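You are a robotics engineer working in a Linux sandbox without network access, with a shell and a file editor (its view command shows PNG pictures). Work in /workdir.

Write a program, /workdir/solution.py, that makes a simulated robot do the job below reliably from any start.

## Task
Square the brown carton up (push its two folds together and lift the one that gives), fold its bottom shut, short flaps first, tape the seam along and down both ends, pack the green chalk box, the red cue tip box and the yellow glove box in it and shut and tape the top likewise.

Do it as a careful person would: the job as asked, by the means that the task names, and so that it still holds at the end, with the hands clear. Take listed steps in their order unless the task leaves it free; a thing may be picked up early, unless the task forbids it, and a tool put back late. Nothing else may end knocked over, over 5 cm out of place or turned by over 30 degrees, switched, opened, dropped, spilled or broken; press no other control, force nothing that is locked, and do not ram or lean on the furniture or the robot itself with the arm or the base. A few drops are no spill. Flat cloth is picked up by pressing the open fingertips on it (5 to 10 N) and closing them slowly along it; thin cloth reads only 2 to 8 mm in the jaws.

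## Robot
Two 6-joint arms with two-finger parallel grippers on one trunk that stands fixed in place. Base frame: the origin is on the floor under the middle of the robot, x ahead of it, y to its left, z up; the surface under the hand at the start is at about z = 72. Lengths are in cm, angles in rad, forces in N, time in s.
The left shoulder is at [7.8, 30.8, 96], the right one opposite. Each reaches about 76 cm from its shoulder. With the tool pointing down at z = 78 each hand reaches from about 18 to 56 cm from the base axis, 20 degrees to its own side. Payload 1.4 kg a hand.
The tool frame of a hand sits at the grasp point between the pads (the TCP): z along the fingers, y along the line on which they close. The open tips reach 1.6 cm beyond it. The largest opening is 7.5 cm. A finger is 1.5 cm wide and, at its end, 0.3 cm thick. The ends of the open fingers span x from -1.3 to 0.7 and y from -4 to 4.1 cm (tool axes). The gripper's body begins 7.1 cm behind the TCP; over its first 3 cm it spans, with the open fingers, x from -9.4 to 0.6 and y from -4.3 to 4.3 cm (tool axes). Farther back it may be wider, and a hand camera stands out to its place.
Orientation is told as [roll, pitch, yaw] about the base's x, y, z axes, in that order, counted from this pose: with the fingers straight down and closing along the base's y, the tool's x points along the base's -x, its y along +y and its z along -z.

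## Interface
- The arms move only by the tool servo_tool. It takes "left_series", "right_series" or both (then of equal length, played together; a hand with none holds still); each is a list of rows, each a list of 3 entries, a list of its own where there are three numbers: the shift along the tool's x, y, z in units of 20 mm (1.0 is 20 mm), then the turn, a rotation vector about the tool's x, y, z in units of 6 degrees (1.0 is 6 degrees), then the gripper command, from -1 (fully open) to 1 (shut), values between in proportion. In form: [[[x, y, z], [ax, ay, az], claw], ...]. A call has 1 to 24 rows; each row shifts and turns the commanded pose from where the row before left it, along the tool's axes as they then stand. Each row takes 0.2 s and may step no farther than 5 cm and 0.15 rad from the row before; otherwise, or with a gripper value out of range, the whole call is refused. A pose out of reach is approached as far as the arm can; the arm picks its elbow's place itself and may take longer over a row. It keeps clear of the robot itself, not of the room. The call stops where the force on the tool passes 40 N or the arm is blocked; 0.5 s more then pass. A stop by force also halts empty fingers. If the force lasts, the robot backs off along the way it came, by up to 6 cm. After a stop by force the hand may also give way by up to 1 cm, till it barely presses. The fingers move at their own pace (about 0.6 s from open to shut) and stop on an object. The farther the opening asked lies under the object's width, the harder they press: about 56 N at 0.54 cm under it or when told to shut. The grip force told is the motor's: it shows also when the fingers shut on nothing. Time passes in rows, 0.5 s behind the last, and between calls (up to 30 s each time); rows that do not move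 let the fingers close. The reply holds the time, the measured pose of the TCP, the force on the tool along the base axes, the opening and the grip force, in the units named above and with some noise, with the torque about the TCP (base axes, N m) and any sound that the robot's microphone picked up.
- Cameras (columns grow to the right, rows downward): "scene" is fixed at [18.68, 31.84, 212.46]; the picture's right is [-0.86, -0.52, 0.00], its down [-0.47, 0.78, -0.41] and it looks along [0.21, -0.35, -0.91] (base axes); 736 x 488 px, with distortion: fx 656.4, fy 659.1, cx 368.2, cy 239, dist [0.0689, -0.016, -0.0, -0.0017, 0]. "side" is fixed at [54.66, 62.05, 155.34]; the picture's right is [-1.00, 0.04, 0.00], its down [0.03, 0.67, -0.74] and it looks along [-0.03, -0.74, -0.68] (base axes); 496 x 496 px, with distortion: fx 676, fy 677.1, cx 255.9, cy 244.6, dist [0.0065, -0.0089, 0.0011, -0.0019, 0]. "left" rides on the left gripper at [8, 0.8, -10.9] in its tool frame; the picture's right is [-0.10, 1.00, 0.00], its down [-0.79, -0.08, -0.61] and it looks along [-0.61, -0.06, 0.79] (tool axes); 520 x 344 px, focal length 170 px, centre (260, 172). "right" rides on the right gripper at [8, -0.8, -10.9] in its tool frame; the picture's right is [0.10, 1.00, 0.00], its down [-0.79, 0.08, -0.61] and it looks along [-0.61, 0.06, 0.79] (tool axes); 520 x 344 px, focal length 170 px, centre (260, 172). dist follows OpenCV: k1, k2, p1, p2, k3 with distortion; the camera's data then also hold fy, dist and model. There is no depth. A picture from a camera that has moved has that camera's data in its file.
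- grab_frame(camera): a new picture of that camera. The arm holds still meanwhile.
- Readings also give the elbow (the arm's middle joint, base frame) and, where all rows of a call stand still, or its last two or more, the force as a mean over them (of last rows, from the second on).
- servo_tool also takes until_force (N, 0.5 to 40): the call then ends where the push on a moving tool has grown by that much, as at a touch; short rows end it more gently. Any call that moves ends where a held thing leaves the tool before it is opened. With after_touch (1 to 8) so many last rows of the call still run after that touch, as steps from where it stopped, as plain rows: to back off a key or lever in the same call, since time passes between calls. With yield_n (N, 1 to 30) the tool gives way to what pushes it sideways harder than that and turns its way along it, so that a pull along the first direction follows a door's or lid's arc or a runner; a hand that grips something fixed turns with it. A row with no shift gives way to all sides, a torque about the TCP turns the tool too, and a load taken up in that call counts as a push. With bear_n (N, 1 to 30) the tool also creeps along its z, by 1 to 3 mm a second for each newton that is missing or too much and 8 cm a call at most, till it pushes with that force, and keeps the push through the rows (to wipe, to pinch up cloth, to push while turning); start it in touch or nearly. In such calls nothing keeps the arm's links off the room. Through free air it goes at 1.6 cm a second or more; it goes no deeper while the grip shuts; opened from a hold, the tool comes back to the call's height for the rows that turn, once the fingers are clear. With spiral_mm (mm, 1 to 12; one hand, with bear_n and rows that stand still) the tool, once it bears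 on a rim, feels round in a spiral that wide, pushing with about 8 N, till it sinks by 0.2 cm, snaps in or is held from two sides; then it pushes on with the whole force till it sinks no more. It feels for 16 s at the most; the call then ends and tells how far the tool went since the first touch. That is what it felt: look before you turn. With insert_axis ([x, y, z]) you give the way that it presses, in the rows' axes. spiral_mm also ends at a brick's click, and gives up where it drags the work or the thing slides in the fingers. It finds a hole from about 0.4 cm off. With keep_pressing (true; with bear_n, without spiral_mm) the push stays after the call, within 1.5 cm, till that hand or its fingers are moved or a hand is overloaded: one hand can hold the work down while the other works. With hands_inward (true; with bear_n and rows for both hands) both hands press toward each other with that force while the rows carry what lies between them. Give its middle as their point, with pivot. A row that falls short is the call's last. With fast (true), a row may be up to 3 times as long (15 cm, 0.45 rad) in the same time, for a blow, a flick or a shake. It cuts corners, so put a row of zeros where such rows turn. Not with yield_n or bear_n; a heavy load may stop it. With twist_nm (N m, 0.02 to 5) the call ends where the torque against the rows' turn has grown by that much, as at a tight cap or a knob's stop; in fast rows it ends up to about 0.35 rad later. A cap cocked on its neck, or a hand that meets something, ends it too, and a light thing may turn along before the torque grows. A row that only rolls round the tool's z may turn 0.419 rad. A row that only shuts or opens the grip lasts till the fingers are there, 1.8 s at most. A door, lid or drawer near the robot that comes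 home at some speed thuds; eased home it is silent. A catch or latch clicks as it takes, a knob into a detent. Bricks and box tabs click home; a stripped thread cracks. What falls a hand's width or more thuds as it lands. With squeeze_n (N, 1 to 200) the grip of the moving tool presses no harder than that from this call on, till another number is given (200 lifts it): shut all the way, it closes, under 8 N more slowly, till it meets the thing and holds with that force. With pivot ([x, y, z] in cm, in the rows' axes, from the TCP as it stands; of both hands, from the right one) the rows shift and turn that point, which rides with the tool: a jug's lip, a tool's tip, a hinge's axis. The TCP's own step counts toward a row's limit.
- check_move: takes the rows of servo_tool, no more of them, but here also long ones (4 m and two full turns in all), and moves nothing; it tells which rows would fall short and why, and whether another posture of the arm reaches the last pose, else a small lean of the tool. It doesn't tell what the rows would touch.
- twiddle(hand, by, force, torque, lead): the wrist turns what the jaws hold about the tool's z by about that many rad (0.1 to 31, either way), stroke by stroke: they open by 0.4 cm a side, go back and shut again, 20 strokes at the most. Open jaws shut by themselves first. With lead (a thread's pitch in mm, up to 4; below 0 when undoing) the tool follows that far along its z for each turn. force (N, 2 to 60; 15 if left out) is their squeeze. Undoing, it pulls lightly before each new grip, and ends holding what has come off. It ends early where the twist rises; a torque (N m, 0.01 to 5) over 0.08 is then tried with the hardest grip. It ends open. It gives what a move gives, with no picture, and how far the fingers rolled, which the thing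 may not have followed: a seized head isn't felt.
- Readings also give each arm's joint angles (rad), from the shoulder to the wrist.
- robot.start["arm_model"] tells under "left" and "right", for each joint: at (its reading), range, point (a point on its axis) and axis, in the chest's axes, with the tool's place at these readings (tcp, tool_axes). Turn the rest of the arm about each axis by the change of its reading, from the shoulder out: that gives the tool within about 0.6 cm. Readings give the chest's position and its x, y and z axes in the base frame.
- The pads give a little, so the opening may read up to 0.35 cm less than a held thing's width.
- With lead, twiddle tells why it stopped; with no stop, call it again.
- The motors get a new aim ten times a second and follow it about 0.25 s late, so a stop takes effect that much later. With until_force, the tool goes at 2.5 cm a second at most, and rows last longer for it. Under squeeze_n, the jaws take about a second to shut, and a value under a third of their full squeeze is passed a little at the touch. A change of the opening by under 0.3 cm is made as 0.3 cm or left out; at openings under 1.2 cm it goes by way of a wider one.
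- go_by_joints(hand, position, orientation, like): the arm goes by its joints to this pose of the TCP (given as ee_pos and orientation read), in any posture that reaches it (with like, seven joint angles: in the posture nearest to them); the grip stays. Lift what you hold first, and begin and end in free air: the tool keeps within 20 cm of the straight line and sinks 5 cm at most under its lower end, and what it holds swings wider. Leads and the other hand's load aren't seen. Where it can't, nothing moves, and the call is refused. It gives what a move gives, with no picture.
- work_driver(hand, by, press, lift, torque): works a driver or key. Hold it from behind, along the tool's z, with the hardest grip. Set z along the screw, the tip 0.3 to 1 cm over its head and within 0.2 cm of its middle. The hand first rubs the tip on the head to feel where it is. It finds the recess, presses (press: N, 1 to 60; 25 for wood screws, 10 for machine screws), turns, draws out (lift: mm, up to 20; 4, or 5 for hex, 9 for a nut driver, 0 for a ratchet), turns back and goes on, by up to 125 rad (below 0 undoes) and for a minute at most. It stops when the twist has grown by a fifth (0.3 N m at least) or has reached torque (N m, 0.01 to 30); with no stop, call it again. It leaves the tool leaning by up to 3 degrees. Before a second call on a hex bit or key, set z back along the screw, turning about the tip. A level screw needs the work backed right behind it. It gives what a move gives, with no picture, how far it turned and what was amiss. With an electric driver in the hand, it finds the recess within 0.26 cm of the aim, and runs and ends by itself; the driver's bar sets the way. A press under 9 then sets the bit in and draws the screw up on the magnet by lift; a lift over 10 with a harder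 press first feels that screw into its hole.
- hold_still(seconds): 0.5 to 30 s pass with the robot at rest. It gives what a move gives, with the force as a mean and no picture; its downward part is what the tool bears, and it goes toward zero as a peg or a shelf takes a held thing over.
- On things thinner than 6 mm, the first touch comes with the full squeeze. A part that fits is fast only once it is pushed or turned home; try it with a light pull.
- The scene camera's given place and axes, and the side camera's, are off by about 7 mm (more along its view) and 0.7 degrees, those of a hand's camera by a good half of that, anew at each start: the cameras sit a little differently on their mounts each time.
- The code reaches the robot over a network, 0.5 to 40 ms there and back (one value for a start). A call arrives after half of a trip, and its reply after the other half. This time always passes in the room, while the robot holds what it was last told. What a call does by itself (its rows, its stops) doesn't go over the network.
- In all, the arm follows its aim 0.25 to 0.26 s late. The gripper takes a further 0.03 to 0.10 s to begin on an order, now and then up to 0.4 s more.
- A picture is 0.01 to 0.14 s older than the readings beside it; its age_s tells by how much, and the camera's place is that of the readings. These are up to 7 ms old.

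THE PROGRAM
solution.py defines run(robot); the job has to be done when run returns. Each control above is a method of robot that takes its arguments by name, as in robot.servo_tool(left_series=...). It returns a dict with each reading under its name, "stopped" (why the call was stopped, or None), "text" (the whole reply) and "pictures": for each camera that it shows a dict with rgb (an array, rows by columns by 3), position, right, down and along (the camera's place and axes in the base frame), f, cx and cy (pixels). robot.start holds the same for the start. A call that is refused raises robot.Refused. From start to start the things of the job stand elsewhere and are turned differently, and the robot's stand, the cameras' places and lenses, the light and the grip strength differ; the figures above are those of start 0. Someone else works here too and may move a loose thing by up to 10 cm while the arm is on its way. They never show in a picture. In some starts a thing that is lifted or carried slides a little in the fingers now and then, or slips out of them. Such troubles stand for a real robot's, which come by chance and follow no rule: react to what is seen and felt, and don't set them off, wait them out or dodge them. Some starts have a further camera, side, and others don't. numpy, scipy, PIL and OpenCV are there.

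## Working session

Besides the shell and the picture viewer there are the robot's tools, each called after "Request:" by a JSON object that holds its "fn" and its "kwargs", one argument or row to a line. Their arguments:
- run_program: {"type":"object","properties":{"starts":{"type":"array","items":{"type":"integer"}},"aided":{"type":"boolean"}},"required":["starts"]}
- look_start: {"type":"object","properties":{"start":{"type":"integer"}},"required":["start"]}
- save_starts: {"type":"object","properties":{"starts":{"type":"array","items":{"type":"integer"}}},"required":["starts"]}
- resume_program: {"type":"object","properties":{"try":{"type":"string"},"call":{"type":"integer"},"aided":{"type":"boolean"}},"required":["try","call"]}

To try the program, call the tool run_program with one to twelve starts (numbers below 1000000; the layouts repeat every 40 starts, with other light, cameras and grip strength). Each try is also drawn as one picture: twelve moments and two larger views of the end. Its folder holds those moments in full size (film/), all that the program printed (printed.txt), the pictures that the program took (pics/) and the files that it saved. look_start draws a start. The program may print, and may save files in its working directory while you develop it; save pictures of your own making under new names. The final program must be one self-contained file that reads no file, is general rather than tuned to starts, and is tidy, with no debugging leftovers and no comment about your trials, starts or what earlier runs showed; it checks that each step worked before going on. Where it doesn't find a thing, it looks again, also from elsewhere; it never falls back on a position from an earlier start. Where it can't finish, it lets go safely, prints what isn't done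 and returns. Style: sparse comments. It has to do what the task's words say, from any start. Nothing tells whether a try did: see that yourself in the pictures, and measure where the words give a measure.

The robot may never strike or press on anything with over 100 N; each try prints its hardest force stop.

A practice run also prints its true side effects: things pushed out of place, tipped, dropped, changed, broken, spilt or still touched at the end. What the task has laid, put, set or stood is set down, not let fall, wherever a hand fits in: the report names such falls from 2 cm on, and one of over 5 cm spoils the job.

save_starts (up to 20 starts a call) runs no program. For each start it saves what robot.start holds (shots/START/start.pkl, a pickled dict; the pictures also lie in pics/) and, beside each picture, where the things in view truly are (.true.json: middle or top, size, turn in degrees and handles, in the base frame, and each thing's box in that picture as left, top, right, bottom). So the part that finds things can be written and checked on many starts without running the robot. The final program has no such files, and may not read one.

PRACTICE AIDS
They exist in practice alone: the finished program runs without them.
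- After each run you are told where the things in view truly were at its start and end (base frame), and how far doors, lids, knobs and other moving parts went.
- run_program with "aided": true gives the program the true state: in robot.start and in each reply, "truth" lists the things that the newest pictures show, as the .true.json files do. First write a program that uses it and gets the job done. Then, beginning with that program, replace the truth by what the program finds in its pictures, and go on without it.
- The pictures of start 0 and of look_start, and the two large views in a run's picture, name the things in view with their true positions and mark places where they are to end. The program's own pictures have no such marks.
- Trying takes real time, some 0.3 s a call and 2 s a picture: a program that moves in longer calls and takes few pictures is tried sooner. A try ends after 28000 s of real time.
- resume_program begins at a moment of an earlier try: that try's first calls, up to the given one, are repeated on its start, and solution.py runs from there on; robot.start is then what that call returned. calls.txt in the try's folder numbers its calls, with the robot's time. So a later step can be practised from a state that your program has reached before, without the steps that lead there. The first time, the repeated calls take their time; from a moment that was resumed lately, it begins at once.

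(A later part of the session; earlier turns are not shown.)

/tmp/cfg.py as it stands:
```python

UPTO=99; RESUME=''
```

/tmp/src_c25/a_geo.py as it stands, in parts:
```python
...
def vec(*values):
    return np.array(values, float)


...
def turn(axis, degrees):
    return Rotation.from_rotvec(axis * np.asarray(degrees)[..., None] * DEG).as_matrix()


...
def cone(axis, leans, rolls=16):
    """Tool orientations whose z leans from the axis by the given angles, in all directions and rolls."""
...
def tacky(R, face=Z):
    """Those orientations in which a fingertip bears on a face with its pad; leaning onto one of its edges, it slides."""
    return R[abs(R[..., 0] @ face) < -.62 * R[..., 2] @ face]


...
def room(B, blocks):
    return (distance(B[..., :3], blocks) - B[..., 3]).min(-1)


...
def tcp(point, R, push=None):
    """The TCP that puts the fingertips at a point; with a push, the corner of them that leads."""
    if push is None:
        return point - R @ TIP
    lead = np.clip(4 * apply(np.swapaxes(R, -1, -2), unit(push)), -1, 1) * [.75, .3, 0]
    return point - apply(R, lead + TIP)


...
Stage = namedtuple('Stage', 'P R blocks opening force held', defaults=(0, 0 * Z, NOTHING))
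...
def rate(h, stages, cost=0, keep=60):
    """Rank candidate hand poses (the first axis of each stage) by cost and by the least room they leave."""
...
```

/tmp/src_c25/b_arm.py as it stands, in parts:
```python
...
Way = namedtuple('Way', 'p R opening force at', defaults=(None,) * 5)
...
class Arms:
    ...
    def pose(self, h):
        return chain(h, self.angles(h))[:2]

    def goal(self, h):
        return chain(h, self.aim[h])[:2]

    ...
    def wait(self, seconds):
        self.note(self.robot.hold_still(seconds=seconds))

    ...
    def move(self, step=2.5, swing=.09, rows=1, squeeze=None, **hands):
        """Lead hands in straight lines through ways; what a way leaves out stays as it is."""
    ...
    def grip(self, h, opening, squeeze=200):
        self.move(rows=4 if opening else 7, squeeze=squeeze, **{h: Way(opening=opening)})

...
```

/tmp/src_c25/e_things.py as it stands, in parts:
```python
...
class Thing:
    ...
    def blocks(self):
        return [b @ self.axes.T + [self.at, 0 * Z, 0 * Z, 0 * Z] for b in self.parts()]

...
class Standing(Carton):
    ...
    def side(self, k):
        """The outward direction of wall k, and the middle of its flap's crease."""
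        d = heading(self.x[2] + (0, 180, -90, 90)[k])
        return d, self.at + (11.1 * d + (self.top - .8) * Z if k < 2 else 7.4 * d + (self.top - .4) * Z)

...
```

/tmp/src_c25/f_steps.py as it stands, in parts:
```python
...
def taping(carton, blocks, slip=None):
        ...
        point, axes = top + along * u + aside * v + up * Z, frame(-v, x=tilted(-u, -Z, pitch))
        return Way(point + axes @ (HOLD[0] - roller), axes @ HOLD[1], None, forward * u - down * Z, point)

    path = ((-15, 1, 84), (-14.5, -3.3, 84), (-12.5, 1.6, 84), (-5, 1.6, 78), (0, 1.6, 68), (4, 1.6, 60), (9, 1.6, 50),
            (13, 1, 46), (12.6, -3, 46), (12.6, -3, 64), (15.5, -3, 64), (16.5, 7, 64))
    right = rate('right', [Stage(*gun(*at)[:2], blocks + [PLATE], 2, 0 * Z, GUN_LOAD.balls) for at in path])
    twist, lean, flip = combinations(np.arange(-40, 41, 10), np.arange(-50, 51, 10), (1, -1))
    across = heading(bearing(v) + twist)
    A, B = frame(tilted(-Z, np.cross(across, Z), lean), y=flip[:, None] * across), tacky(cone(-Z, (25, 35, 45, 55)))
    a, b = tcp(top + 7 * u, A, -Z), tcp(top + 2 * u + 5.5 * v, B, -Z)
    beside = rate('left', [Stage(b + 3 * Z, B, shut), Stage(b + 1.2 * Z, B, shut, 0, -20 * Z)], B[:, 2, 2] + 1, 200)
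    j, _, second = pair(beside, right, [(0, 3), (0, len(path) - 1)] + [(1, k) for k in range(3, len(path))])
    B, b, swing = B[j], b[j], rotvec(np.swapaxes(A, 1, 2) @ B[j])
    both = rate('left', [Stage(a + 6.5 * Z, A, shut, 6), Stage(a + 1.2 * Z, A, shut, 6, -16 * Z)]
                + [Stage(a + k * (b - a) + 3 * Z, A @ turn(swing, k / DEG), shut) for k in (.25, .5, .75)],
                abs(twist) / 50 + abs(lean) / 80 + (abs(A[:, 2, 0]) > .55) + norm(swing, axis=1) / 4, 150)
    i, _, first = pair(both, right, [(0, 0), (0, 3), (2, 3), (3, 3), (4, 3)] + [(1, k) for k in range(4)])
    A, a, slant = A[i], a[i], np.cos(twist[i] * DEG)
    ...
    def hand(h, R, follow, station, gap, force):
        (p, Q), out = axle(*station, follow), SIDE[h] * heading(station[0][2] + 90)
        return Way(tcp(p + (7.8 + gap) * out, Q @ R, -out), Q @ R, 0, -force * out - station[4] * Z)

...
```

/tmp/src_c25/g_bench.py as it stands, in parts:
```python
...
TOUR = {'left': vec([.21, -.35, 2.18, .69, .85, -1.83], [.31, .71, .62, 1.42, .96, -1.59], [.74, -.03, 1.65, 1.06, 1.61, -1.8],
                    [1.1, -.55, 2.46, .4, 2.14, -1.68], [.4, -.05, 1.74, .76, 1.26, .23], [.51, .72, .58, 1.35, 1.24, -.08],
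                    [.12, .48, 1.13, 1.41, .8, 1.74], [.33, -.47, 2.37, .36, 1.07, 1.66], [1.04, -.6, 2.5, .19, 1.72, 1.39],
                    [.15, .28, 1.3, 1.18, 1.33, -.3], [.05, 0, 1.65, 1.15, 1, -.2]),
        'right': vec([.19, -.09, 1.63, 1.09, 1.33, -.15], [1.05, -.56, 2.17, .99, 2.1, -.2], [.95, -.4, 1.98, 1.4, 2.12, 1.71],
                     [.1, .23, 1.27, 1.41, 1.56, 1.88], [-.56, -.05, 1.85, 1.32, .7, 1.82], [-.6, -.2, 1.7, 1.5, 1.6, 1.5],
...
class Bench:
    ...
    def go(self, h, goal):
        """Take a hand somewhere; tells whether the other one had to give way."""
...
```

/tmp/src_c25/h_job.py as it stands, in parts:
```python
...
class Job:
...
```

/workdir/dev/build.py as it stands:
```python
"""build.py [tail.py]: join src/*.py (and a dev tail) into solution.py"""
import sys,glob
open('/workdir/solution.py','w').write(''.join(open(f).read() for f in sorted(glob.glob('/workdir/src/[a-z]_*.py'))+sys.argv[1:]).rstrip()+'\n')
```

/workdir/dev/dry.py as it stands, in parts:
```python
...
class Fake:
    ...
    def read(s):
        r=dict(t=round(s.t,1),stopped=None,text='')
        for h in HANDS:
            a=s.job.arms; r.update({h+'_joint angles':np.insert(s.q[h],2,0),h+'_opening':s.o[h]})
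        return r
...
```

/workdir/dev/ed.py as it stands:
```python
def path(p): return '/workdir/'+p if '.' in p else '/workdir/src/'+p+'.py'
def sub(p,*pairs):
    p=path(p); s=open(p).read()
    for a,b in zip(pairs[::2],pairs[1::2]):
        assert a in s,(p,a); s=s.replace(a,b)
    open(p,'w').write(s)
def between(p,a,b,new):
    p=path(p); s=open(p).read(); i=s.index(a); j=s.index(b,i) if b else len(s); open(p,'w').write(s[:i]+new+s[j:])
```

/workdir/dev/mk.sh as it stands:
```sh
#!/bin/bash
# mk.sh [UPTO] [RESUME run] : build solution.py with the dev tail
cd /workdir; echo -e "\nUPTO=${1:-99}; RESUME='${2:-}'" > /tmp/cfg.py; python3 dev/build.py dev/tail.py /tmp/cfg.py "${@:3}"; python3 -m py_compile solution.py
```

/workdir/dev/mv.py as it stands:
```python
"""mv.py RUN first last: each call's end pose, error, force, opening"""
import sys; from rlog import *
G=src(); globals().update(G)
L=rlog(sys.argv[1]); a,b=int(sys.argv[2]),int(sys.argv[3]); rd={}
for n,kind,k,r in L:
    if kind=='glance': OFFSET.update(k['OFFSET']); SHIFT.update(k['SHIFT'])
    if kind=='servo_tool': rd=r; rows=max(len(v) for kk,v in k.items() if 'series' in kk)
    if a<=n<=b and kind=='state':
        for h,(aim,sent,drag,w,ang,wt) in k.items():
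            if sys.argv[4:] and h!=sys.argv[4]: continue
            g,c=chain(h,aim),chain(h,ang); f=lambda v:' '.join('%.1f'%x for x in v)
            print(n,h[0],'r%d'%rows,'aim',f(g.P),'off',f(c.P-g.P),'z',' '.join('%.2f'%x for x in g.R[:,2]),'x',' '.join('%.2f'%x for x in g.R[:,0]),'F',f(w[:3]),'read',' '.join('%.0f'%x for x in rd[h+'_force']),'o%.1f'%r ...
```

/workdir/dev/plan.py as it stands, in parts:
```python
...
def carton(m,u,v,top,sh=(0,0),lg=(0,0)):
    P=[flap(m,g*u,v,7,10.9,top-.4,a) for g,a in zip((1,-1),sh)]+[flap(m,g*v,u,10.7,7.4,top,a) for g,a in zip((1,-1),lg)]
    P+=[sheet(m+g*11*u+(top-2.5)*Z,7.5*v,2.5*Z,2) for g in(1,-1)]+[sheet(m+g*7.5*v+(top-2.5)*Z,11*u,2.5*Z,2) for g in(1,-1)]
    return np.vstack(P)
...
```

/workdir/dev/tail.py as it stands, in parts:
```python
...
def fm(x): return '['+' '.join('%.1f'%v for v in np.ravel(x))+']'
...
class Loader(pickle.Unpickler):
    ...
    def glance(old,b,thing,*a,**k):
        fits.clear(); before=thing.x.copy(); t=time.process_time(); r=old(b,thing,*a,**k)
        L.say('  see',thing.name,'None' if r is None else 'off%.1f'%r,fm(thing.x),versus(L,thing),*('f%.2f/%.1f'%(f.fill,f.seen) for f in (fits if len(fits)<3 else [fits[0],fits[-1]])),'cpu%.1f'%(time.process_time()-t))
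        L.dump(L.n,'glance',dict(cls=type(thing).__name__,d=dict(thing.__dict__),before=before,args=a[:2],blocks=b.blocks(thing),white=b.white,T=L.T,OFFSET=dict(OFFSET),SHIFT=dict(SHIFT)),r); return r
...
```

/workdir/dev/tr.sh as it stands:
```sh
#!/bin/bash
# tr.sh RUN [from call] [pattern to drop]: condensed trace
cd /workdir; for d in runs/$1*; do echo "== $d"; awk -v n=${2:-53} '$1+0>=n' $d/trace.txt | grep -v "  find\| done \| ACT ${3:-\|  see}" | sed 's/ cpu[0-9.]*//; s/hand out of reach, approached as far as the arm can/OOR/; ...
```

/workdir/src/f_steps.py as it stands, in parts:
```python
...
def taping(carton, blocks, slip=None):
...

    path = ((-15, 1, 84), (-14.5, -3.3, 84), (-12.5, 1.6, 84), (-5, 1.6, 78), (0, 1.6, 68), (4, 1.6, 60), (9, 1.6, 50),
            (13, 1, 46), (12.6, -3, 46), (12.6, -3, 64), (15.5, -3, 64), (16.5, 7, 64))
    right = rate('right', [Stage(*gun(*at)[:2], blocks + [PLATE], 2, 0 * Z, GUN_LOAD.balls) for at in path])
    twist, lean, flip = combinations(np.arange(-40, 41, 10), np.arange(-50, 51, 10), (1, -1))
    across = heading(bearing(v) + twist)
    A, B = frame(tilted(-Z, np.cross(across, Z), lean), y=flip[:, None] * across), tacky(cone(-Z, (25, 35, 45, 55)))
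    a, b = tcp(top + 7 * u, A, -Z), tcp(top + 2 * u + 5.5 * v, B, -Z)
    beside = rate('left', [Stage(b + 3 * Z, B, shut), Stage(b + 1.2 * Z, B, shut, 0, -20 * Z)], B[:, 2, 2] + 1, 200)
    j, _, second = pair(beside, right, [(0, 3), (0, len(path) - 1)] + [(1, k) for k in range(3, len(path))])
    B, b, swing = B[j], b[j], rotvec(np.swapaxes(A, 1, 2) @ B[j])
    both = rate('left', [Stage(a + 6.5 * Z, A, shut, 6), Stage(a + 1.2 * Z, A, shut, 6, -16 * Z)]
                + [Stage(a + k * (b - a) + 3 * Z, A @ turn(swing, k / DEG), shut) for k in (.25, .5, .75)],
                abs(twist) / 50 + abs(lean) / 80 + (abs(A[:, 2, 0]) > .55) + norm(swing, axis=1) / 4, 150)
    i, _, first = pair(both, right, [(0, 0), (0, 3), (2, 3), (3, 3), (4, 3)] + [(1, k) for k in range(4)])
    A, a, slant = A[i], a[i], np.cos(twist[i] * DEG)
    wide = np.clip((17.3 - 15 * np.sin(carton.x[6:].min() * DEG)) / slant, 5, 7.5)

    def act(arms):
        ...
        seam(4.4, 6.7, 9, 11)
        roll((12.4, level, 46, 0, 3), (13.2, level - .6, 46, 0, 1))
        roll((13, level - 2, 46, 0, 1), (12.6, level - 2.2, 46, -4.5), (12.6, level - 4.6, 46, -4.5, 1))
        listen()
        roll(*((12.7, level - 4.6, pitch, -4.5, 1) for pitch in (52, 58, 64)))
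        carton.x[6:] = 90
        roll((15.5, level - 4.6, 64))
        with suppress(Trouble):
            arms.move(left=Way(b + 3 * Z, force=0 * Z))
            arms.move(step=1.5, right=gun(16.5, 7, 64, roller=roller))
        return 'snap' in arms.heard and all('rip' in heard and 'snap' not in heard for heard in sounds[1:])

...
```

```bash
cd /workdir && cat > /tmp/e1.py <<'EOF'
from ed import *
sub('f_steps', """    beside = rate('left', [Stage(b + 3 * Z, B, shut), Stage(b + 1.2 * Z, B, shut, 0, -20 * Z)], B[:, 2, 2] + 1, 200)
""", """    beside = rate('left', [Stage(b + 3 * Z, B, shut), Stage(b + 1.2 * Z, B, shut, 0, -20 * Z), Stage(b - 3 * B[..., 2], B, shut)],
                  B[:, 2, 2] + 1, 200)
""",
"""            arms.move(left=Way(b + 3 * Z, force=0 * Z))
""", """            arms.move(step=.8, left=[Way(force=-2 * Z), Way(b - 3 * B[:, 2], force=0 * Z), Way(b - 3 * B[:, 2] + Z)])
""")
EOF
dev/py /tmp/e1.py && dev/mk.sh 11 119 && grep -n "^ *[0-9]* " runs/119_start193/trace.txt | head -0; ls runs/119_start193/ck* runs/119_start192/ck* | tr '\n' ' '; dev/tr.sh 119_start193 640 | head -20
```

```text
runs/119_start192/ck0000.pkl runs/119_start192/ck0054.pkl runs/119_start192/ck0077.pkl runs/119_start192/ck0095.pkl runs/119_start192/ck0111.pkl runs/119_start192/ck0153.pkl runs/119_start192/ck0174.pkl runs/119_start192/ck0197.pkl runs/119_start192/ck0203.pkl runs/119_start192/ck0272.pkl runs/119_start192/ck0290.pkl runs/119_start192/ck0310.pkl runs/119_start192/ck0344.pkl runs/119_start192/ck0362.pkl runs/119_start192/ck0388.pkl runs/119_start192/ck0409.pkl runs/119_start192/ck0429.pkl runs/119_start192/ck0447.pkl runs/119_start192/ck0472.pkl runs/119_start192/ck0526.pkl runs/119_start192/ck0549.pkl runs/119_start192/ck0572.pkl runs/119_start193/ck0000.pkl runs/119_start193/ck0054.pkl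 runs/119_start193/ck0083.pkl runs/119_start193/ck0106.pkl runs/119_start193/ck0123.pkl runs/119_start193/ck0140.pkl runs/119_start193/ck0179.pkl runs/119_start193/ck0199.pkl runs/119_start193/ck0223.pkl runs/119_start193/ck0229.pkl runs/119_start193/ck0243.pkl runs/119_start193/ck0309.pkl runs/119_start193/ck0367.pkl runs/119_start193/ck0385.pkl runs/119_start193/ck0407.pkl runs/119_start193/ck0433.pkl runs/119_start193/ck0455.pkl runs/119_start193/ck0475.pkl runs/119_start193/ck0500.pkl runs/119_start193/ck0523.pkl runs/119_start193/ck0544.pkl runs/119_start193/ck0568.pkl runs/119_start193/ck0623.pkl runs/119_start193/ck0647.pkl runs/119_start193/ck0669.pkl == runs/119_start193
 647 1223 plan folding_long right left room2.7
 669 1262 STEP 10 taping its top
 675 1271 plan taking right room2.5
 685 1288 plan taping left right room0.7
 696 1307 ! [('heard', 'rip')]
 700 1312 ! [('heard', 'rip')]
 701 1314 ! [('heard', 'rip')]
 702 1316 ! [('heard', 'rip')]
 705 1326 ! [('heard', 'rip, rip')]
 706 1328 ! [('heard', 'rip')]
 707 1330 ! [('heard', 'rip')]
 708 1332 ! [('heard', 'rip')]
 709 1334 ! [('heard', 'rip')]
 710 1336 ! [('heard', 'rip')]
 713 1342 ! [('heard', 'rip, rip')]
 714 1345 ! [('heard', 'snap')]
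 725 1369 ! [('heard', 'thud, thud')]
 734 1379 CRASH Traceback (most recent call last):
```

Request:
{"fn": "resume_program", "kwargs": {
  "try": "119_start192",
  "call": 572,
  "aided": true
}}

```text
start 192: the program ran to its end; ended at 1772 s after 430 calls; force stops 0; side effects: prize chalk on the floor; picture: runs/121_start192/film.png
truly, at the start (base frame, cm): brown carton middle [42.2, -7.9, 72.2], turned -127.0 degrees; green chalk box middle [51.8, 16.5, 73.4], turned 35.0 degrees; brown carton inside top [38.6, -5.3, 79.8], turned -127.0 degrees; red cue tip box middle [63.4, 7.8, 73.5], turned 98.0 degrees; yellow glove box middle [69.5, -6.6, 73.7], turned 60.0 degrees; brown carton left bottom flap middle [37.5, 0.0, 72.8], turned to 0.0 degrees (shut 90.0, open 0.0); brown carton back bottom flap middle [26.1, -14.7, 73.1], turned to 0.0 degrees (shut 90.0, open 0.0); brown carton back wall middle [33.2, -20.0, 73.1], turned to 178.0 degrees (shut 90.0, open 0.0); brown carton front bottom flap middle [35.0, -2.6, 72.2], turned to 0.0 degrees (shut 90.0, open 0.0); brown carton back top flap middle [40.3, -25.3, 73.1], turned to 0.0 degrees (shut 90.0, open 0.0); brown carton left wall middle [44.3, -5.1, 72.8], turned to 2.0 degrees (shut 90.0, open 0.0); brown carton front top flap middle [49.3, -13.2, 72.2], turned to 0.0 degrees (shut 90.0, open 0.0); brown carton left top flap middle [51.1, -10.2, 72.8], turned to 0.0 degrees (shut 90.0, open 0.0); red tape gun middle [18.2, -37.6, 74.9], turned -69.0 degrees
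truly, at the end (base frame, cm): brown carton middle [18.9, 19.3, 5.2], turned -70.0 degrees; green chalk box middle [27.8, 28.0, 2.1], turned 109.0 degrees; brown carton inside top [26.1, 21.9, 9.7], turned -70.0 degrees; red cue tip box middle [23.6, 26.0, 5.1], turned -61.0 degrees; yellow glove box middle [24.0, 19.5, 2.4], turned -49.0 degrees; red tape gun middle [34.1, -41.0, 74.9], turned -69.0 degrees
truly, parts that move: brown carton left bottom flap turns from 90 (shut) to 0 (open) degrees: 0 at the start, -2.5 to 157.2 on the way, 89.7 at the end; brown carton back bottom flap turns from 90 (shut) to 0 (open) degrees: 0 at the start, -0.6 to 90.5 on the way, 90 at the end; brown carton back wall turns from 90 (shut) to 0 (open) degrees: 178 at the start, 45 to 178 on the way, 92.2 at the end; brown carton front bottom flap turns from 90 (shut) to 0 (open) degrees: 0 at the start, 0 to 90.4 on the way, 90 at the end; brown carton back top flap turns from 90 (shut) to 0 (open) degrees: 0 at the start, 0 to 90.3 on the way, 90.2 at the end; brown carton left wall turns from 90 (shut) to 0 (open) degrees: 2 at the start, 2 to 135 on the way, 87.8 at the end; brown carton front top flap turns from 90 (shut) to 0 (open) degrees: 0 at the start, -2.3 to 90.3 on the way, 90.3 at the end; brown carton left top flap turns from 90 (shut) to 0 (open) degrees: 0 at the start, 0 to 144.1 on the way, 90 at the end
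Trouble: the carton is not to be seen
Trouble: the carton is not to be seen
Trouble: the carton is not to be seen
Trouble: the carton is not to be seen
Trouble: stopped in row 6 (right hand): the held thing left the tool; the commanded pose is now the measured one
Trouble: the carton is not to be seen
Trouble: the carton is not to be seen
STOPPED taping its top : the carton is not to be seen t1764
```

```bash
cd /workdir && dev/tr.sh 119_start188 800 | cut -c1-170; dev/tr.sh 119_start191 0 | tail -22 | cut -c1-170
```

```text
== runs/119_start188
 814 1511 STEP 11 putting the tape gun back
 819 1519 plan nudging right room2.7
 833 1544 plan nudging right room2.0
 846 1572 plan nudging right room2.4
 859 1598 plan nudging right room2.6
 872 1620 plan nudging right room2.7
 876 1629 plan nudging right room2.7
 886 1644 plan nudging right room2.7
 890 1652 plan nudging right room2.7
 900 1667 plan nudging right room1.7
 909 1683 plan nudging right room2.9
 919 1703 plan nudging right room2.7
 932 1727 plan nudging right room2.6
 936 1737 plan nudging right room2.4
 946 1752 plan nudging right room2.7
 959 1775 plan nudging right room2.5
 963 1785 plan nudging right room2.5
 973 1801 plan nudging right room2.5
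 977 1810 plan nudging right room2.6
 987 1826 STOPPED it does not get there
 File "solution.py", line 2776, in act2
 try: return act()
 ~~~^^
 File "solution.py", line 2520, in act
 self.step(gun, lambda: better(way(gun, pose, self.bench.blocks(gun)) for way in (nudging, hauling, shoving)), 2)
 ~~~~~~~~~^^^^^^^^^^^^^^^^^^^^^^^^^^^^^^^^^^^^^^^^^^^^^^^^^^^^^^^^^^^^^^^^^^^^^^^^^^^^^^^^^^^^^^^^^^^^^^^^^^^^^^^
 File "solution.py", line 2236, in step
 self.bench.look(thing, doubt)
 ~~~~~~~~~~~~~~~^^^^^^^^^^^^^^
 File "solution.py", line 2114, in look
 off = self.glance(thing, doubt, True, earlier)
 File "solution.py", line 2737, in <lambda>
 def wrapm(cls,name,f): old=getattr(cls,name); setattr(cls,name,lambda *a,**k:f(old,*a,**k))
 ~^^^^^^^^^^^^
 File "solution.py", line 2751, in glance
 L.dump(L.n,'glance',dict(cls=type(thing).__name__,d=dict(thing.__dict__),before=before,args=a,blocks=b.blocks(thing),white=b.white,T=L.T,OFFSET=dict(
 ~~~~~~^^^^^^^^^^^^^^^^^^^^^^^^^^^^^^^^^^^^^^^^^^^^^^^^^^^^^^^^^^^^^^^^^^^^^^^^^^^^^^^^^^^^^^^^^^^^^^^^^^^^^^^^^^^^^^^^^^^^^^^^^^^^^^^^^^^^^^^^^^^^^^^
 File "solution.py", line 2701, in dump
 def dump(s,*a): pickle.dump(a,s.f); s.f.flush()
 ~~~~~~~~~~~^^^^^^^
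_pickle.PicklingError: Can't pickle <class '<run_path>.Sight'>: import of module '<run_path>' failed
```

```bash
cd /workdir && dev/py dev/mv.py 121_start192 1 75 left | cut -c1-170 | head -12; dev/py dev/mv.py 119_start192 603 618 right | cut -c1-170; ls runs/121_start192/pics | head -40 | tr '\n' ' '; ls runs/121_start192/film | tr '\n' ' '; dev/tr.sh 121_start192 | head -30 | cut -c1-150
```

```text
605 r r8 aim 42.4 -6.2 103.5 off -0.3 0.3 0.2 z 0.74 0.59 -0.33 x -0.05 -0.44 -0.90 F -0.7 0.7 -7.0 read 4 2 4 o2.2
606 r r8 aim 39.4 -3.2 103.2 off -0.3 0.4 0.3 z 0.76 0.57 -0.32 x 0.00 -0.49 -0.87 F -0.7 0.7 -7.0 read 5 2 4 o2.2
607 r r7 aim 36.7 -0.7 102.8 off -0.2 0.3 0.2 z 0.78 0.55 -0.31 x 0.05 -0.54 -0.84 F -0.7 0.7 -7.0 read -0 -1 6 o2.2
608 r r7 aim 34.1 1.9 102.3 off -0.1 0.3 0.3 z 0.79 0.53 -0.29 x 0.09 -0.58 -0.81 F -0.7 0.7 -7.0 read -1 -5 3 o2.2
609 r r7 aim 31.4 4.5 101.6 off -0.2 0.6 0.4 z 0.81 0.52 -0.28 x 0.14 -0.63 -0.77 F -0.7 0.7 -7.0 read -1 -7 2 o2.2
610 r r7 aim 28.7 7.1 100.9 off -0.2 0.4 0.4 z 0.82 0.50 -0.26 x 0.18 -0.67 -0.72 F -0.7 0.7 -7.0 read 0 -7 3 o2.2
611 r r6 aim 26.5 9.4 100.1 off -0.6 0.9 -0.8 z 0.84 0.49 -0.25 x 0.21 -0.71 -0.68 F -0.7 0.7 -5.0 read -0 -3 -3 o2.2
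612 r r5 aim 25.0 11.0 99.5 off -0.5 0.2 -0.6 z 0.84 0.49 -0.25 x 0.21 -0.71 -0.68 F 0.0 0.0 -1.0 read -1 -8 -4 o2.2
613 r r11 aim 25.7 10.9 95.5 off 0.1 -0.1 -0.1 z 0.84 0.49 -0.25 x 0.21 -0.71 -0.68 F 3.2 -3.2 -1.0 read -3 3 0 o2.2
614 r r12 aim 29.7 7.0 98.2 off -0.3 0.1 0.2 z 0.78 0.55 -0.31 x 0.04 -0.53 -0.84 F 3.2 -3.2 -1.0 read -3 10 -4 o2.2
615 r r5 aim 27.8 9.0 98.2 off -0.3 -0.0 0.2 z 0.78 0.55 -0.31 x 0.04 -0.53 -0.84 F 0.0 0.0 0.0 read -1 -7 -5 o2.2
617 r r8 aim 27.0 9.6 108.9 off 0.0 0.4 0.7 z 0.78 0.55 -0.31 x 0.04 -0.53 -0.84 F 0.0 0.0 0.0 read 1 -0 -8 o2.2
1000_right.json 1000_right.png 1001_scene.json 1001_scene.png 1009_left.json 1009_left.png 1010_right.json 1010_right.png 1011_scene.json 1011_scene.png 1014_left.json 1014_left.png 1015_right.json 1015_right.png 1016_scene.json 1016_scene.png 1019_left.json 1019_left.png 1020_right.json 1020_right.png 1021_scene.json 1021_scene.png 1024_left.json 1024_left.png 1025_right.json 1025_right.png 1026_scene.json 1026_scene.png 1039_left.json 1039_left.png 1040_right.json 1040_right.png 1041_scene.json 1041_scene.png 1044_left.json 1044_left.png 1045_right.json 1045_right.png 1046_scene.json 1046_scene.png 00_0s.png 01_380s.png 02_1064s.png 03_1284s.png 04_1393s.png 05_1484s.png 06_1550s.png 07_1606s.png 08_1654s.png 09_1697s.png 10_1722s.png 11_1772s.png == runs/121_start192
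 572 1053 STEP 10 taping its top
 578 1064 plan taking right room1.4
 587 1079 plan taping left right room1.8
 598 1098 ! [('heard', 'rip')]
 599 1099 ! [('heard', 'rip')]
 601 1102 ! [('heard', 'rip')]
 602 1103 ! [('heard', 'rip')]
 603 1105 ! [('heard', 'rip')]
 606 1116 ! [('heard', 'rip')]
 607 1118 ! [('heard', 'rip')]
 608 1120 ! [('heard', 'rip')]
 609 1122 ! [('heard', 'rip')]
 610 1124 ! [('heard', 'rip')]
 611 1126 ! [('heard', 'rip')]
 614 1132 ! [('heard', 'rip')]
 615 1135 ! [('heard', 'snap')]
 626 1159 ! [('heard', 'thud, thud')]
 640 1179 TROUBLE the carton is not to be seen
 664 1216 plan taking right room1.7
 672 1229 plan taping left right room1.8
 693 1262 TROUBLE the carton is not to be seen
 723 1312 plan taking right room2.0
 732 1326 plan taping left right room1.8
 753 1360 TROUBLE the carton is not to be seen
 783 1411 plan taking right room2.3
 792 1426 plan taping left right room1.8
 813 1461 TROUBLE the carton is not to be seen
 843 1512 plan taking right room2.4
 852 1527 ! [('stopped', 'stopped in row 6 (right hand): the held thing left the tool')]
```

```bash
cd /workdir && dev/py dev/mv.py 121_start192 594 632 left | cut -c1-170; ls runs/121_start192/pics | grep png | sort -n | head -12 | tr '\n' ' '; grep -n "616\|617\|625\|626" runs/121_start192/calls.txt | head | cut -c1-200
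```

```text
596 l r19 aim 37.0 -1.2 84.3 off 0.5 0.0 -0.7 z 0.45 -0.46 -0.77 x -0.54 0.55 -0.64 F 0.0 0.0 -16.0 read 1 -1 15 o5.0
604 l r21 aim 45.2 -0.3 86.5 off 0.2 0.5 -0.6 z 0.01 -0.82 -0.57 x -0.93 0.21 -0.31 F 0.0 0.0 0.0 read -7 2 0 o0.0
605 l r17 aim 45.2 -0.3 84.0 off -0.6 0.6 -1.0 z 0.01 -0.82 -0.57 x -0.93 0.21 -0.31 F 0.0 0.0 -20.0 read 0 -0 21 o0.0
617 l r18 aim 45.2 2.2 86.8 off -0.4 0.6 -1.5 z 0.01 -0.82 -0.57 x -0.93 0.21 -0.31 F 0.0 0.0 0.0 read 1 -2 -8 o0.0
626 l r13 aim 37.2 19.5 96.2 off 0.1 0.3 -0.2 z 0.14 -0.86 -0.50 x -0.75 -0.42 0.51 F 0.0 0.0 0.0 read 5 3 -2 o7.5
631 l r14 aim 23.9 5.6 101.9 off 0.1 0.2 0.1 z 0.57 -0.42 -0.71 x -0.67 -0.74 -0.10 F 0.0 0.0 0.0 read 4 -1 3 o7.5
623_scene.png 627_left.png 628_right.png 629_scene.png 632_left.png 633_right.png 634_scene.png 642_left.png 643_right.png 644_scene.png 645_left.png 646_right.png 317:317 617.6 s servo_tool
323:323 626.1 s servo_tool
324:324 626.8 s go_by_joints
325:325 626.8 s grab_frame
326:326 626.8 s grab_frame
327:327 626.9 s grab_frame
616:616 1136.2 s servo_tool
617:617 1140.3 s servo_tool
625:625 1155.5 s servo_tool
626:626 1158.7 s servo_tool
```

```bash
cd /workdir && cat dev/tail.py | cut -c1-220; dev/tr.sh 119_start197 730 | head
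```

```text
# ================================================================ dev tail: trace, truth comparison, checkpoints
import pickle,time,os,glob,traceback
np.set_printoptions(precision=1,suppress=True,linewidth=200)
GL=globals()
def fm(x): return '['+' '.join('%.1f'%v for v in np.ravel(x))+']'
class Logged:
    def __init__(s,r):
        s.r=r; s.start=r.start; s.Refused=r.Refused; s.n=0; s.t=r.start.get('t',0); s.f=open('log.pkl','wb'); s.tr=open('trace.txt','w'); s.T={}; s.see(r.start); s.shots=[]
    def say(s,*a): print('%4d %5.0f'%(s.n,s.t),*a,file=s.tr,flush=True)
    def see(s,r):
        t=r.get('truth') or []
        for o in (t['things'] if isinstance(t,dict) else t): s.T[o['name']]=dict(o,call=s.n)
    def dump(s,*a): pickle.dump(a,s.f); s.f.flush()
    def __getattr__(s,name):
        def call(**k):
            r=getattr(s.r,name)(**k); s.n+=1; s.see(r); s.t=r.get('t',s.t)
            s.dump(s.n,name,k,{a:b for a,b in r.items() if a not in('pictures','truth','text')})
            odd=[(key,v) for key,v in r.items() if 'out of reach' in key or key in('stopped','heard') and v]
            if odd: s.say('     !',str(odd)[:260])
            return r
        return call
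def true_x(thing,T):
    if isinstance(thing,Box):
        o=[v for k,v in T.items() if k.startswith(thing.paint) and k.endswith('box') and k.split()[1] in('chalk','cue','glove')][0]
        return vec(*o['centre'][:2],thing.x[2]+wrap(o['yaw']-thing.x[2],180)),'z%.1f tilt%d'%(o['centre'][2]-72,o['tilt']),o['call']
    if isinstance(thing,Gun):
        g=T['red tape gun']; return vec(*(vec(*g['centre'])+spin(2,g['yaw']*DEG)@[3.75,.85,0])[:2],g['yaw']),'z%.1f tilt%d'%(g['centre'][2]-72,g['tilt']),g['call']
    f,b=T['brown carton'],T['brown carton back wall']; now=180-b['now']
    if isinstance(thing,Lying): return vec(*f['centre'][:2],f['yaw'],now),'tilt%d'%f['tilt'],min(f['call'],b['call'])
    if isinstance(thing,Toppled):
        m=(vec(*f['centre'])+b['centre'])/2; w=vec(*f['centre'])-b['centre']; yaw=thing.x[2]+wrap(bearing(w)+90-thing.x[2],180)
        return vec(*m[:2],yaw),'z%.1f tilt%d'%(m[2]-72,f['tilt']),min(f['call'],b['call'])
    m=(vec(*f['centre'])+b['centre'])/2; phi=thing.x[2]+wrap(f['yaw']-thing.x[2],180); w=vec(*f['centre'])-b['centre']; w*=np.sign(w@heading(phi-90)); a=[np.nan]*4
    for k,o in T.items():
        if k.endswith(('top' if thing.upright else 'bottom')+' flap'):
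            d=vec(*o['pivot'])-m
            a[(0 if d@heading(phi)>0 else 1) if k.split()[2] in('left','right') else (2 if d@heading(phi-90)>0 else 3)]=o['now']
    return vec(*m[:2],phi,wrap(bearing(w)-phi+90),*a),'z%.1f tilt%d'%(m[2]-72,f['tilt']),min(f['call'],b['call'])
def versus(L,thing):
    try: x,more,call=true_x(thing,L.T); return 'err %s %s%s'%(fm(thing.x-x),more,' (old %d)'%call if call<L.n-3 else '')
    except Exception as e: return ''
class Saver(pickle.Pickler):
    def persistent_id(s,o):
        if isinstance(o,type) and GL.get(o.__name__) is o and o.__module__==Job.__module__: return o.__name__
        if isinstance(o,Logged): return 'robot'
class Loader(pickle.Unpickler):
    def persistent_load(s,k): return s.robot if k=='robot' else GL[k]
def instrument(L,job):
    def wrapm(cls,name,f): old=getattr(cls,name); setattr(cls,name,lambda *a,**k:f(old,*a,**k))
    def shoot(old,e,cam):
        v=old(e,cam); v.n=L.n; L.dump(L.n,'view',dict(v.__dict__,rgb=cv2.imencode('.png',v.rgb)[1]),None); return v
    wrapm(Eyes,'shoot',shoot)
    def play(old,a,*x,**k):
        try: return old(a,*x,**k)
        finally: L.dump(L.n,'state',{h:(a.aim[h],a.sent[h],a.drag[h],a.wrench[h],a.angles(h),a.load[h].weight) for h in x[0]},None)
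    wrapm(Arms,'play',play)
    fits=[]; oldfit=GL['fit']
    def newfit(*a,**k): r=oldfit(*a,**k); fits.append(r); return r
    GL['fit']=newfit
    def glance(old,b,thing,*a,**k):
        fits.clear(); before=thing.x.copy(); t=time.process_time(); r=old(b,thing,*a,**k)
        L.say('  see',thing.name,'None' if r is None else 'off%.1f'%r,fm(thing.x),versus(L,thing),*('f%.2f/%.1f'%(f.fill,f.seen) for f in (fits if len(fits)<3 else [fits[0],fits[-1]])),'cpu%.1f'%(time.process_time()-t))
        L.dump(L.n,'glance',dict(cls=type(thing).__name__,d=dict(thing.__dict__),before=before,args=a[:2],blocks=b.blocks(thing),white=b.white,T=L.T,OFFSET=dict(OFFSET),SHIFT=dict(SHIFT)),r); return r
    wrapm(Bench,'glance',glance)
    def find(old,b,thing,*a):
        fits.clear(); r=old(b,thing,*a); L.say('  find',thing.name,fm(thing.x),versus(L,thing),'f%.2f/%.1f'%fits[-1][1:3] if fits else ''); return r
    wrapm(Bench,'find',find)
    def identify(old,b,*s):
        of=GL['fit']; seen=[]
        def f2(si,shape,x,sp,*a,**k):
            r=of(si,shape,x,sp,*a,**k)
            if sp[0]==3: L.say('  hyp',type(shape.__self__).__name__,fm(r.x),'f%.2f/%.1f s%.0f'%r[1:])
            return r
        GL['fit']=f2
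        try: return old(b,*s)
        finally: GL['fit']=of
    wrapm(Bench,'identify',identify)
    def perform(old,j,thing,planner):
        def p():
            t=time.process_time(); plan=planner(); name=plan.act.__qualname__.split('.')[0]; L.say(' plan',name,*plan.ready,'room%.1f cpu%.1f'%(plan.room,time.process_time()-t))
            def act(arms): L.say(' ACT',name); r=plan.act(arms); L.say(' done',name); return r
            act.__qualname__=name; return plan._replace(act=act)
        return old(j,thing,p)
    wrapm(Job,'perform',perform)
    def until(old,j,done,act,*a,**k):
        def act2():
            L.mark()
            try: return act()
            except Trouble as e: L.say(' TROUBLE',e,'@',' < '.join('%s:%d'%(f.name,f.lineno) for f in traceback.extract_tb(e.__traceback__)[::-1] if f.name not in('<lambda>','act2'))[:150]); raise
        return old(j,done,act2,*a,**k)
    wrapm(Job,'until',until)
    def mark():
        with open('ck%04d.pkl'%L.n,'wb') as f: Saver(f).dump(dict(job=job,step=L.step,n=L.n,t=L.t,T=L.T,OFFSET=dict(OFFSET),SHIFT=dict(SHIFT)))
    L.mark=mark
def run(robot):
    L=Logged(robot); L.step=0
    if robot.start.get('t',0)>1:
        def same(f):
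            u=Loader(open(f,'rb')); u.robot=L; d=u.load(); return d if abs(d['t']-robot.start['t'])<.3 else None
        d=next(filter(None,map(same,sorted(glob.glob('/workdir/runs/%s_start%s/ck*.pkl'%(RESUME,os.getcwd().split('start')[-1]))))))
        job=d['job']; L.step=d['step']; L.n=d['n']; L.T={**d['T'],**L.T}; OFFSET.update(d['OFFSET']); SHIFT.update(d['SHIFT'])
    else: job=Job(L)
    instrument(L,job); steps=job.steps(); GL['L']=L
    for i,(name,step) in list(enumerate(steps))[L.step:UPTO]:
        L.step=i; L.say('STEP',i,name); L.mark()
        try: step()
        except Trouble as e:
            L.say('STOPPED',e); print('STOPPED',name,':',str(e)[:150],'t%.0f'%L.t); job.arms.let_go(); return
        except Exception:
            L.say('CRASH',traceback.format_exc()); print('CRASH',name,traceback.format_exc()[-300:]); return
        if i==0: L.say('  corner',fm(job.bench.corner),fm([bearing(job.bench.inward[0])]),'offsets',*(fm(OFFSET[h]/DEG) for h in HANDS),'fixed',len(job.bench.fixed))
    L.step+=1; L.mark(); L.say('END'); print('END t%.0f'%L.t)
== runs/119_start197
 730 1344 ! [('heard', 'rip')]
 731 1347 ! [('heard', 'snap')]
 746 1374 STEP 11 putting the tape gun back
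 751 1380 plan nudging right room1.7
 765 1402 STEP 12 drawing the hands back
 767 1411 END
```

```bash
cd /workdir && cat > /tmp/x.py <<'EOF'

def probe(job):
    arms,bench=job.arms,job.bench; carton=bench.carton
    bench.go('right',TOUR['right'][-1])
    for lean,force in ((35,30),(45,20),(45,25),(45,30),(50,20),(55,14),(55,17),(55,20),(55,25),(60,25)):
        bench.glance(carton)
        u, v, top = carton.side(0)[0], carton.side(2)[0], carton.at + carton.top * Z
        shut=bench.blocks()
        B=tacky(cone(-Z,(lean,))); b=tcp(top+2*u+5.5*v,B,-Z)
        o=rate('left',[Stage(b+3*Z,B,shut),Stage(b+1.8*Z,B,shut,0,-20*Z)],3*abs(B[:,2,0])+2*norm(B[:,:2,2]-vec(0,-.8),axis=1),1); i=o.index[0]; B,b=B[i],b[i]
        bench.go('left',Way(b+3*Z,B,0))
        arms.move(step=.6,left=[Way(b,force=-3*Z),Way(force=-force*Z)])
        for d in (2*u,-2*u,2*u,-3*u,0*u): arms.move(rows=5,left=Way(force=-force*Z+d))
        arms.wait(10)
        po=arms.pose('left')[0]-b
        def lift(p):
            arms.move(step=.8,left=[Way(force=-2*Z),Way(p+3*Z,force=0*Z)])
            off=arms.pose('left')[0]-arms.goal('left')[0]
            print('  lift',fm(off),fm(arms.read['left_force'])); return off[2]<-.8
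        print(lean,force,'z',np.round(B[2]*10),'room%.1f'%o.room[0],'press',fm(po))
        if lift(b):
            arms.move(step=.6,left=Way(b,force=-3*Z))
            U=turn(np.cross(B[:,2],-Z),lean-25)@B; q=tcp(top+2*u+5.5*v,U,-Z)
            arms.move(left=Way(q,U,force=-3*Z)); print('  upright',np.round(U[2]*10))
            if lift(q):
                arms.move(step=.6,left=Way(q,force=-3*Z)); arms.grip('left',1); print('  opened')
                if lift(q): print('still'); return
Job.put_gun_back=probe
EOF
dev/mk.sh 12 119 /tmp/x.py && grep -n "^def turn" -A4 src/a_geo.py
```

```text
64:def turn(axis, degrees):
65-    return Rotation.from_rotvec(axis * np.asarray(degrees)[..., None] * DEG).as_matrix()
66-
67-
68-def apply(R, v):
```

```bash
cd /workdir && sed -i 's/turn(np.cross(B\[:,2\],-Z),/turn(unit(np.cross(B[:,2],-Z)),/' /tmp/x.py && dev/mk.sh 12 119 /tmp/x.py && echo ok
```

```text
ok
```

Request:
{"fn": "resume_program", "kwargs": {
  "try": "119_start197",
  "call": 746,
  "aided": true
}}

```text
start 197: the program ran to its end; ended at 1667 s after 124 calls; force stops 1, the hardest at 40 N; side effects: none; picture: runs/122_start197/film.png
truly, at the start (base frame, cm): brown carton middle [45.4, -3.1, 72.2], turned -119.0 degrees; green chalk box middle [51.0, 24.0, 73.4], turned -164.0 degrees; brown carton inside top [41.5, -1.0, 79.8], turned -119.0 degrees; red cue tip box middle [60.1, 17.5, 73.5], turned -132.0 degrees; yellow glove box middle [69.3, 3.4, 73.7], turned 151.0 degrees; brown carton back bottom flap middle [30.4, -12.0, 73.1], turned to 0.0 degrees (shut 90.0, open 0.0); brown carton back wall middle [38.2, -16.3, 73.1], turned to 178.0 degrees (shut 90.0, open 0.0); brown carton left bottom flap middle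 [39.7, 4.0, 72.8], turned to 0.0 degrees (shut 90.0, open 0.0); brown carton front bottom flap middle [37.7, 1.1, 72.2], turned to 0.0 degrees (shut 90.0, open 0.0); brown carton back top flap middle [46.0, -20.6, 73.1], turned to 0.0 degrees (shut 90.0, open 0.0); brown carton left wall middle [47.1, -0.1, 72.8], turned to 2.0 degrees (shut 90.0, open 0.0); red tape gun middle [19.0, -29.0, 74.9], turned -33.0 degrees; brown carton front top flap middle [53.2, -7.4, 72.2], turned to 0.0 degrees (shut 90.0, open 0.0); brown carton left top flap middle [54.6, -4.2, 72.8], turned to 0.0 degrees (shut 90.0, open 0.0); carton leaflet middle [69.4, -28.1, 85.3], turned -129.0 degrees
truly, at the end (base frame, cm): brown carton middle [36.7, -11.3, 77.2], turned 138.0 degrees; green chalk box middle [45.8, -4.5, 74.0], turned 145.0 degrees; brown carton inside top [41.8, -5.6, 72.8], turned 138.0 degrees; red cue tip box middle [42.3, -9.3, 74.2], turned 142.0 degrees; yellow glove box middle [40.8, -5.3, 77.1], turned 50.0 degrees; brown carton back top flap middle [44.0, -2.3, 82.3], turned to 90.3 degrees (shut 90.0, open 0.0); brown carton right top flap middle [36.2, -0.4, 81.8], turned to 91.6 degrees (shut 90.0, open 0.0); brown carton back wall middle [46.5, 0.5, 77.2], turned to 92.2 degrees (shut 90.0, open 0.0); brown carton front top flap middle [39.3, -8.5, 82.3], turned to 89.8 degrees (shut 90.0, open 0.0); brown carton left top flap middle [47.0, -10.4, 81.9], turned to 90.0 degrees (shut 90.0, open 0.0); brown carton right wall middle [33.3, 2.0, 77.2], turned to 87.8 degrees (shut 90.0, open 0.0); brown carton back bottom flap middle [44.0, -2.3, 72.2], turned to 90.0 degrees (shut 90.0, open 0.0); brown carton right bottom flap middle [36.2, -0.4, 72.5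], turned to 89.7 degrees (shut 90.0, open 0.0); brown carton left wall middle [50.0, -12.8, 77.2], turned to 87.8 degrees (shut 90.0, open 0.0); brown carton front bottom flap middle [39.3, -8.5, 72.2], turned to 90.0 degrees (shut 90.0, open 0.0); brown carton left bottom flap middle [47.0, -10.4, 72.5], turned to 89.7 degrees (shut 90.0, open 0.0)
truly, parts that move: brown carton back bottom flap turns from 90 (shut) to 0 (open) degrees: 0 at the start, -0.9 to 90.5 on the way, 90 at the end; brown carton back wall turns from 90 (shut) to 0 (open) degrees: 178 at the start, 45 to 178 on the way, 92.2 at the end; brown carton left bottom flap turns from 90 (shut) to 0 (open) degrees: 0 at the start, -2 to 155.9 on the way, 89.7 at the end; brown carton front bottom flap turns from 90 (shut) to 0 (open) degrees: 0 at the start, 0 to 90.4 on the way, 90 at the end; brown carton back top flap turns from 90 (shut) to 0 (open) degrees: 0 at the start, 0 to 90.3 on the way, 90.3 at the end; brown carton left wall turns from 90 (shut) to 0 (open) degrees: 2 at the start, 2 to 135 on the way, 87.8 at the end; brown carton front top flap turns from 90 (shut) to 0 (open) degrees: 0 at the start, -1.6 to 90.3 on the way, 89.8 at the end; brown carton left top flap turns from 90 (shut) to 0 (open) degrees: 0 at the start, -0.2 to 144.2 on the way, 90 at the end
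35 30 z [-0. -6. -8.] room3.0 press [-1.0 0.7 -1.8]
  lift [-0.0 0.1 -0.2] [-0.2 0.3 -3.8]
45 20 z [ 1. -7. -7.] room3.0 press [-0.6 0.2 -1.1]
  lift [-0.2 -0.0 0.1] [-1.0 0.7 -4.0]
45 25 z [ 1. -7. -7.] room3.0 press [-0.8 0.4 -1.4]
  lift [-0.1 -0.0 0.1] [-0.8 -0.2 -3.4]
45 30 z [ 1. -7. -7.] room3.0 press [-0.8 0.6 -1.9]
  lift [0.1 0.2 -0.0] [0.7 -0.1 -3.2]
50 20 z [-0. -8. -6.] room3.0 press [-1.0 0.1 -1.2]
  lift [-0.3 -0.1 0.2] [-1.6 0.1 -3.9]
55 14 z [-0. -8. -6.] room3.0 press [-0.9 0.1 -1.0]
  lift [-0.2 -0.2 0.3] [-1.2 -0.7 -3.8]
55 17 z [-0. -8. -6.] room3.0 press [-0.9 0.2 -1.1]
  lift [-0.1 -0.0 0.2] [-1.0 -0.4 -3.8]
55 20 z [-0. -8. -6.] room3.0 press [-0.9 0.3 -1.3]
  lift [-0.2 0.1 0.2] [-0.6 -0.7 -3.9]
55 25 z [-0. -8. -6.] room3.0 press [-1.0 0.5 -1.5]
  lift [0.0 0.1 0.2] [-1.3 1.1 -3.1]
60 25 z [ 1. -9. -5.] room3.0 press [-0.9 0.1 -1.4]
  lift [-0.7 0.3 -1.3] [-0.4 -0.4 -6.9]
  upright [ 1. -4. -9.]
  lift [-0.1 0.0 -0.0] [1.4 0.8 -3.2]
END t1667
```

```bash
cd /workdir && cp /tmp/src_c25/f_steps.py src/f_steps.py && cat > /tmp/e1.py <<'EOF'
from ed import *
sub('f_steps', "tacky(cone(-Z, (25, 35, 45, 55)))\n    a, b", "tacky(cone(-Z, (25, 32, 39, 45), 24))\n    a, b",
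"""    slip tells how far the roller is from its place in the hand. The action tells whether it has sounded like one strip.\"\"\"""",
"""    Its fingers lean by 45 degrees at most, since flatter ones dig into the card. slip tells how far the roller is from
    its place in the hand. The action tells whether it has sounded like one strip.\"\"\"""")
EOF
dev/py /tmp/e1.py; grep -n "^def cone" -A8 src/a_geo.py; grep -n "40\|stopped" runs/122_start197/trace.txt | head -3 | cut -c1-200; ls /tmp/dry | wc -l; sed -n 1,200p dev/an.py | grep -n "^def "
```

```text
91:def cone(axis, leans, rolls=16):
92-    """Tool orientations whose z leans from the axis by the given angles, in all directions and rolls."""
93-    base, found = frame(axis, x=vec(1, .01, .02)), []
94-    for lean in leans:
95-        for way in np.linspace(0, 360, max(1, round(24 * np.sin(lean * DEG))), endpoint=False):
96-            found.append(base @ turn(heading(way), lean) @ spin(2, np.arange(rolls) * 2 * np.pi / rolls))
97-    return np.concatenate(found)
98-
99-
634
9:def ck(run,n):
12:def calls(run): return {e[0]:e for e in rlog(run) if e[1] not in('view','glance','state')}
13:def q(r,h): return np.delete(r[h+'_joint angles'],2)
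14:def views(run,L=None):
19:def moves(run,a,b,hands=HANDS,frame_=None):
28:def glances(run): return {e[0]:e[2] for e in rlog(run) if e[1]=='glance'}
29:def flatframe(run,n):
31:def survey(run):
41:def draw(v,shape,x,col=(0,255,0),im=None,k=1):
45:def crop(im,v,p,r,k=1,size=300):
47:def sheet(ims,cols,name='a'):
49:def gun_x(T): g=T['red tape gun']; return vec(*(vec(*g['centre'])+spin(2,g['yaw']*DEG)@[3.75,.85,0])[:2],g['yaw'])
50:def acts(run,name):
56:def why(h,stages,cost=0,top=1):
67:def explain(f,G=None):
73:def showglance(run,n,r=20,size=330,true=True):
```

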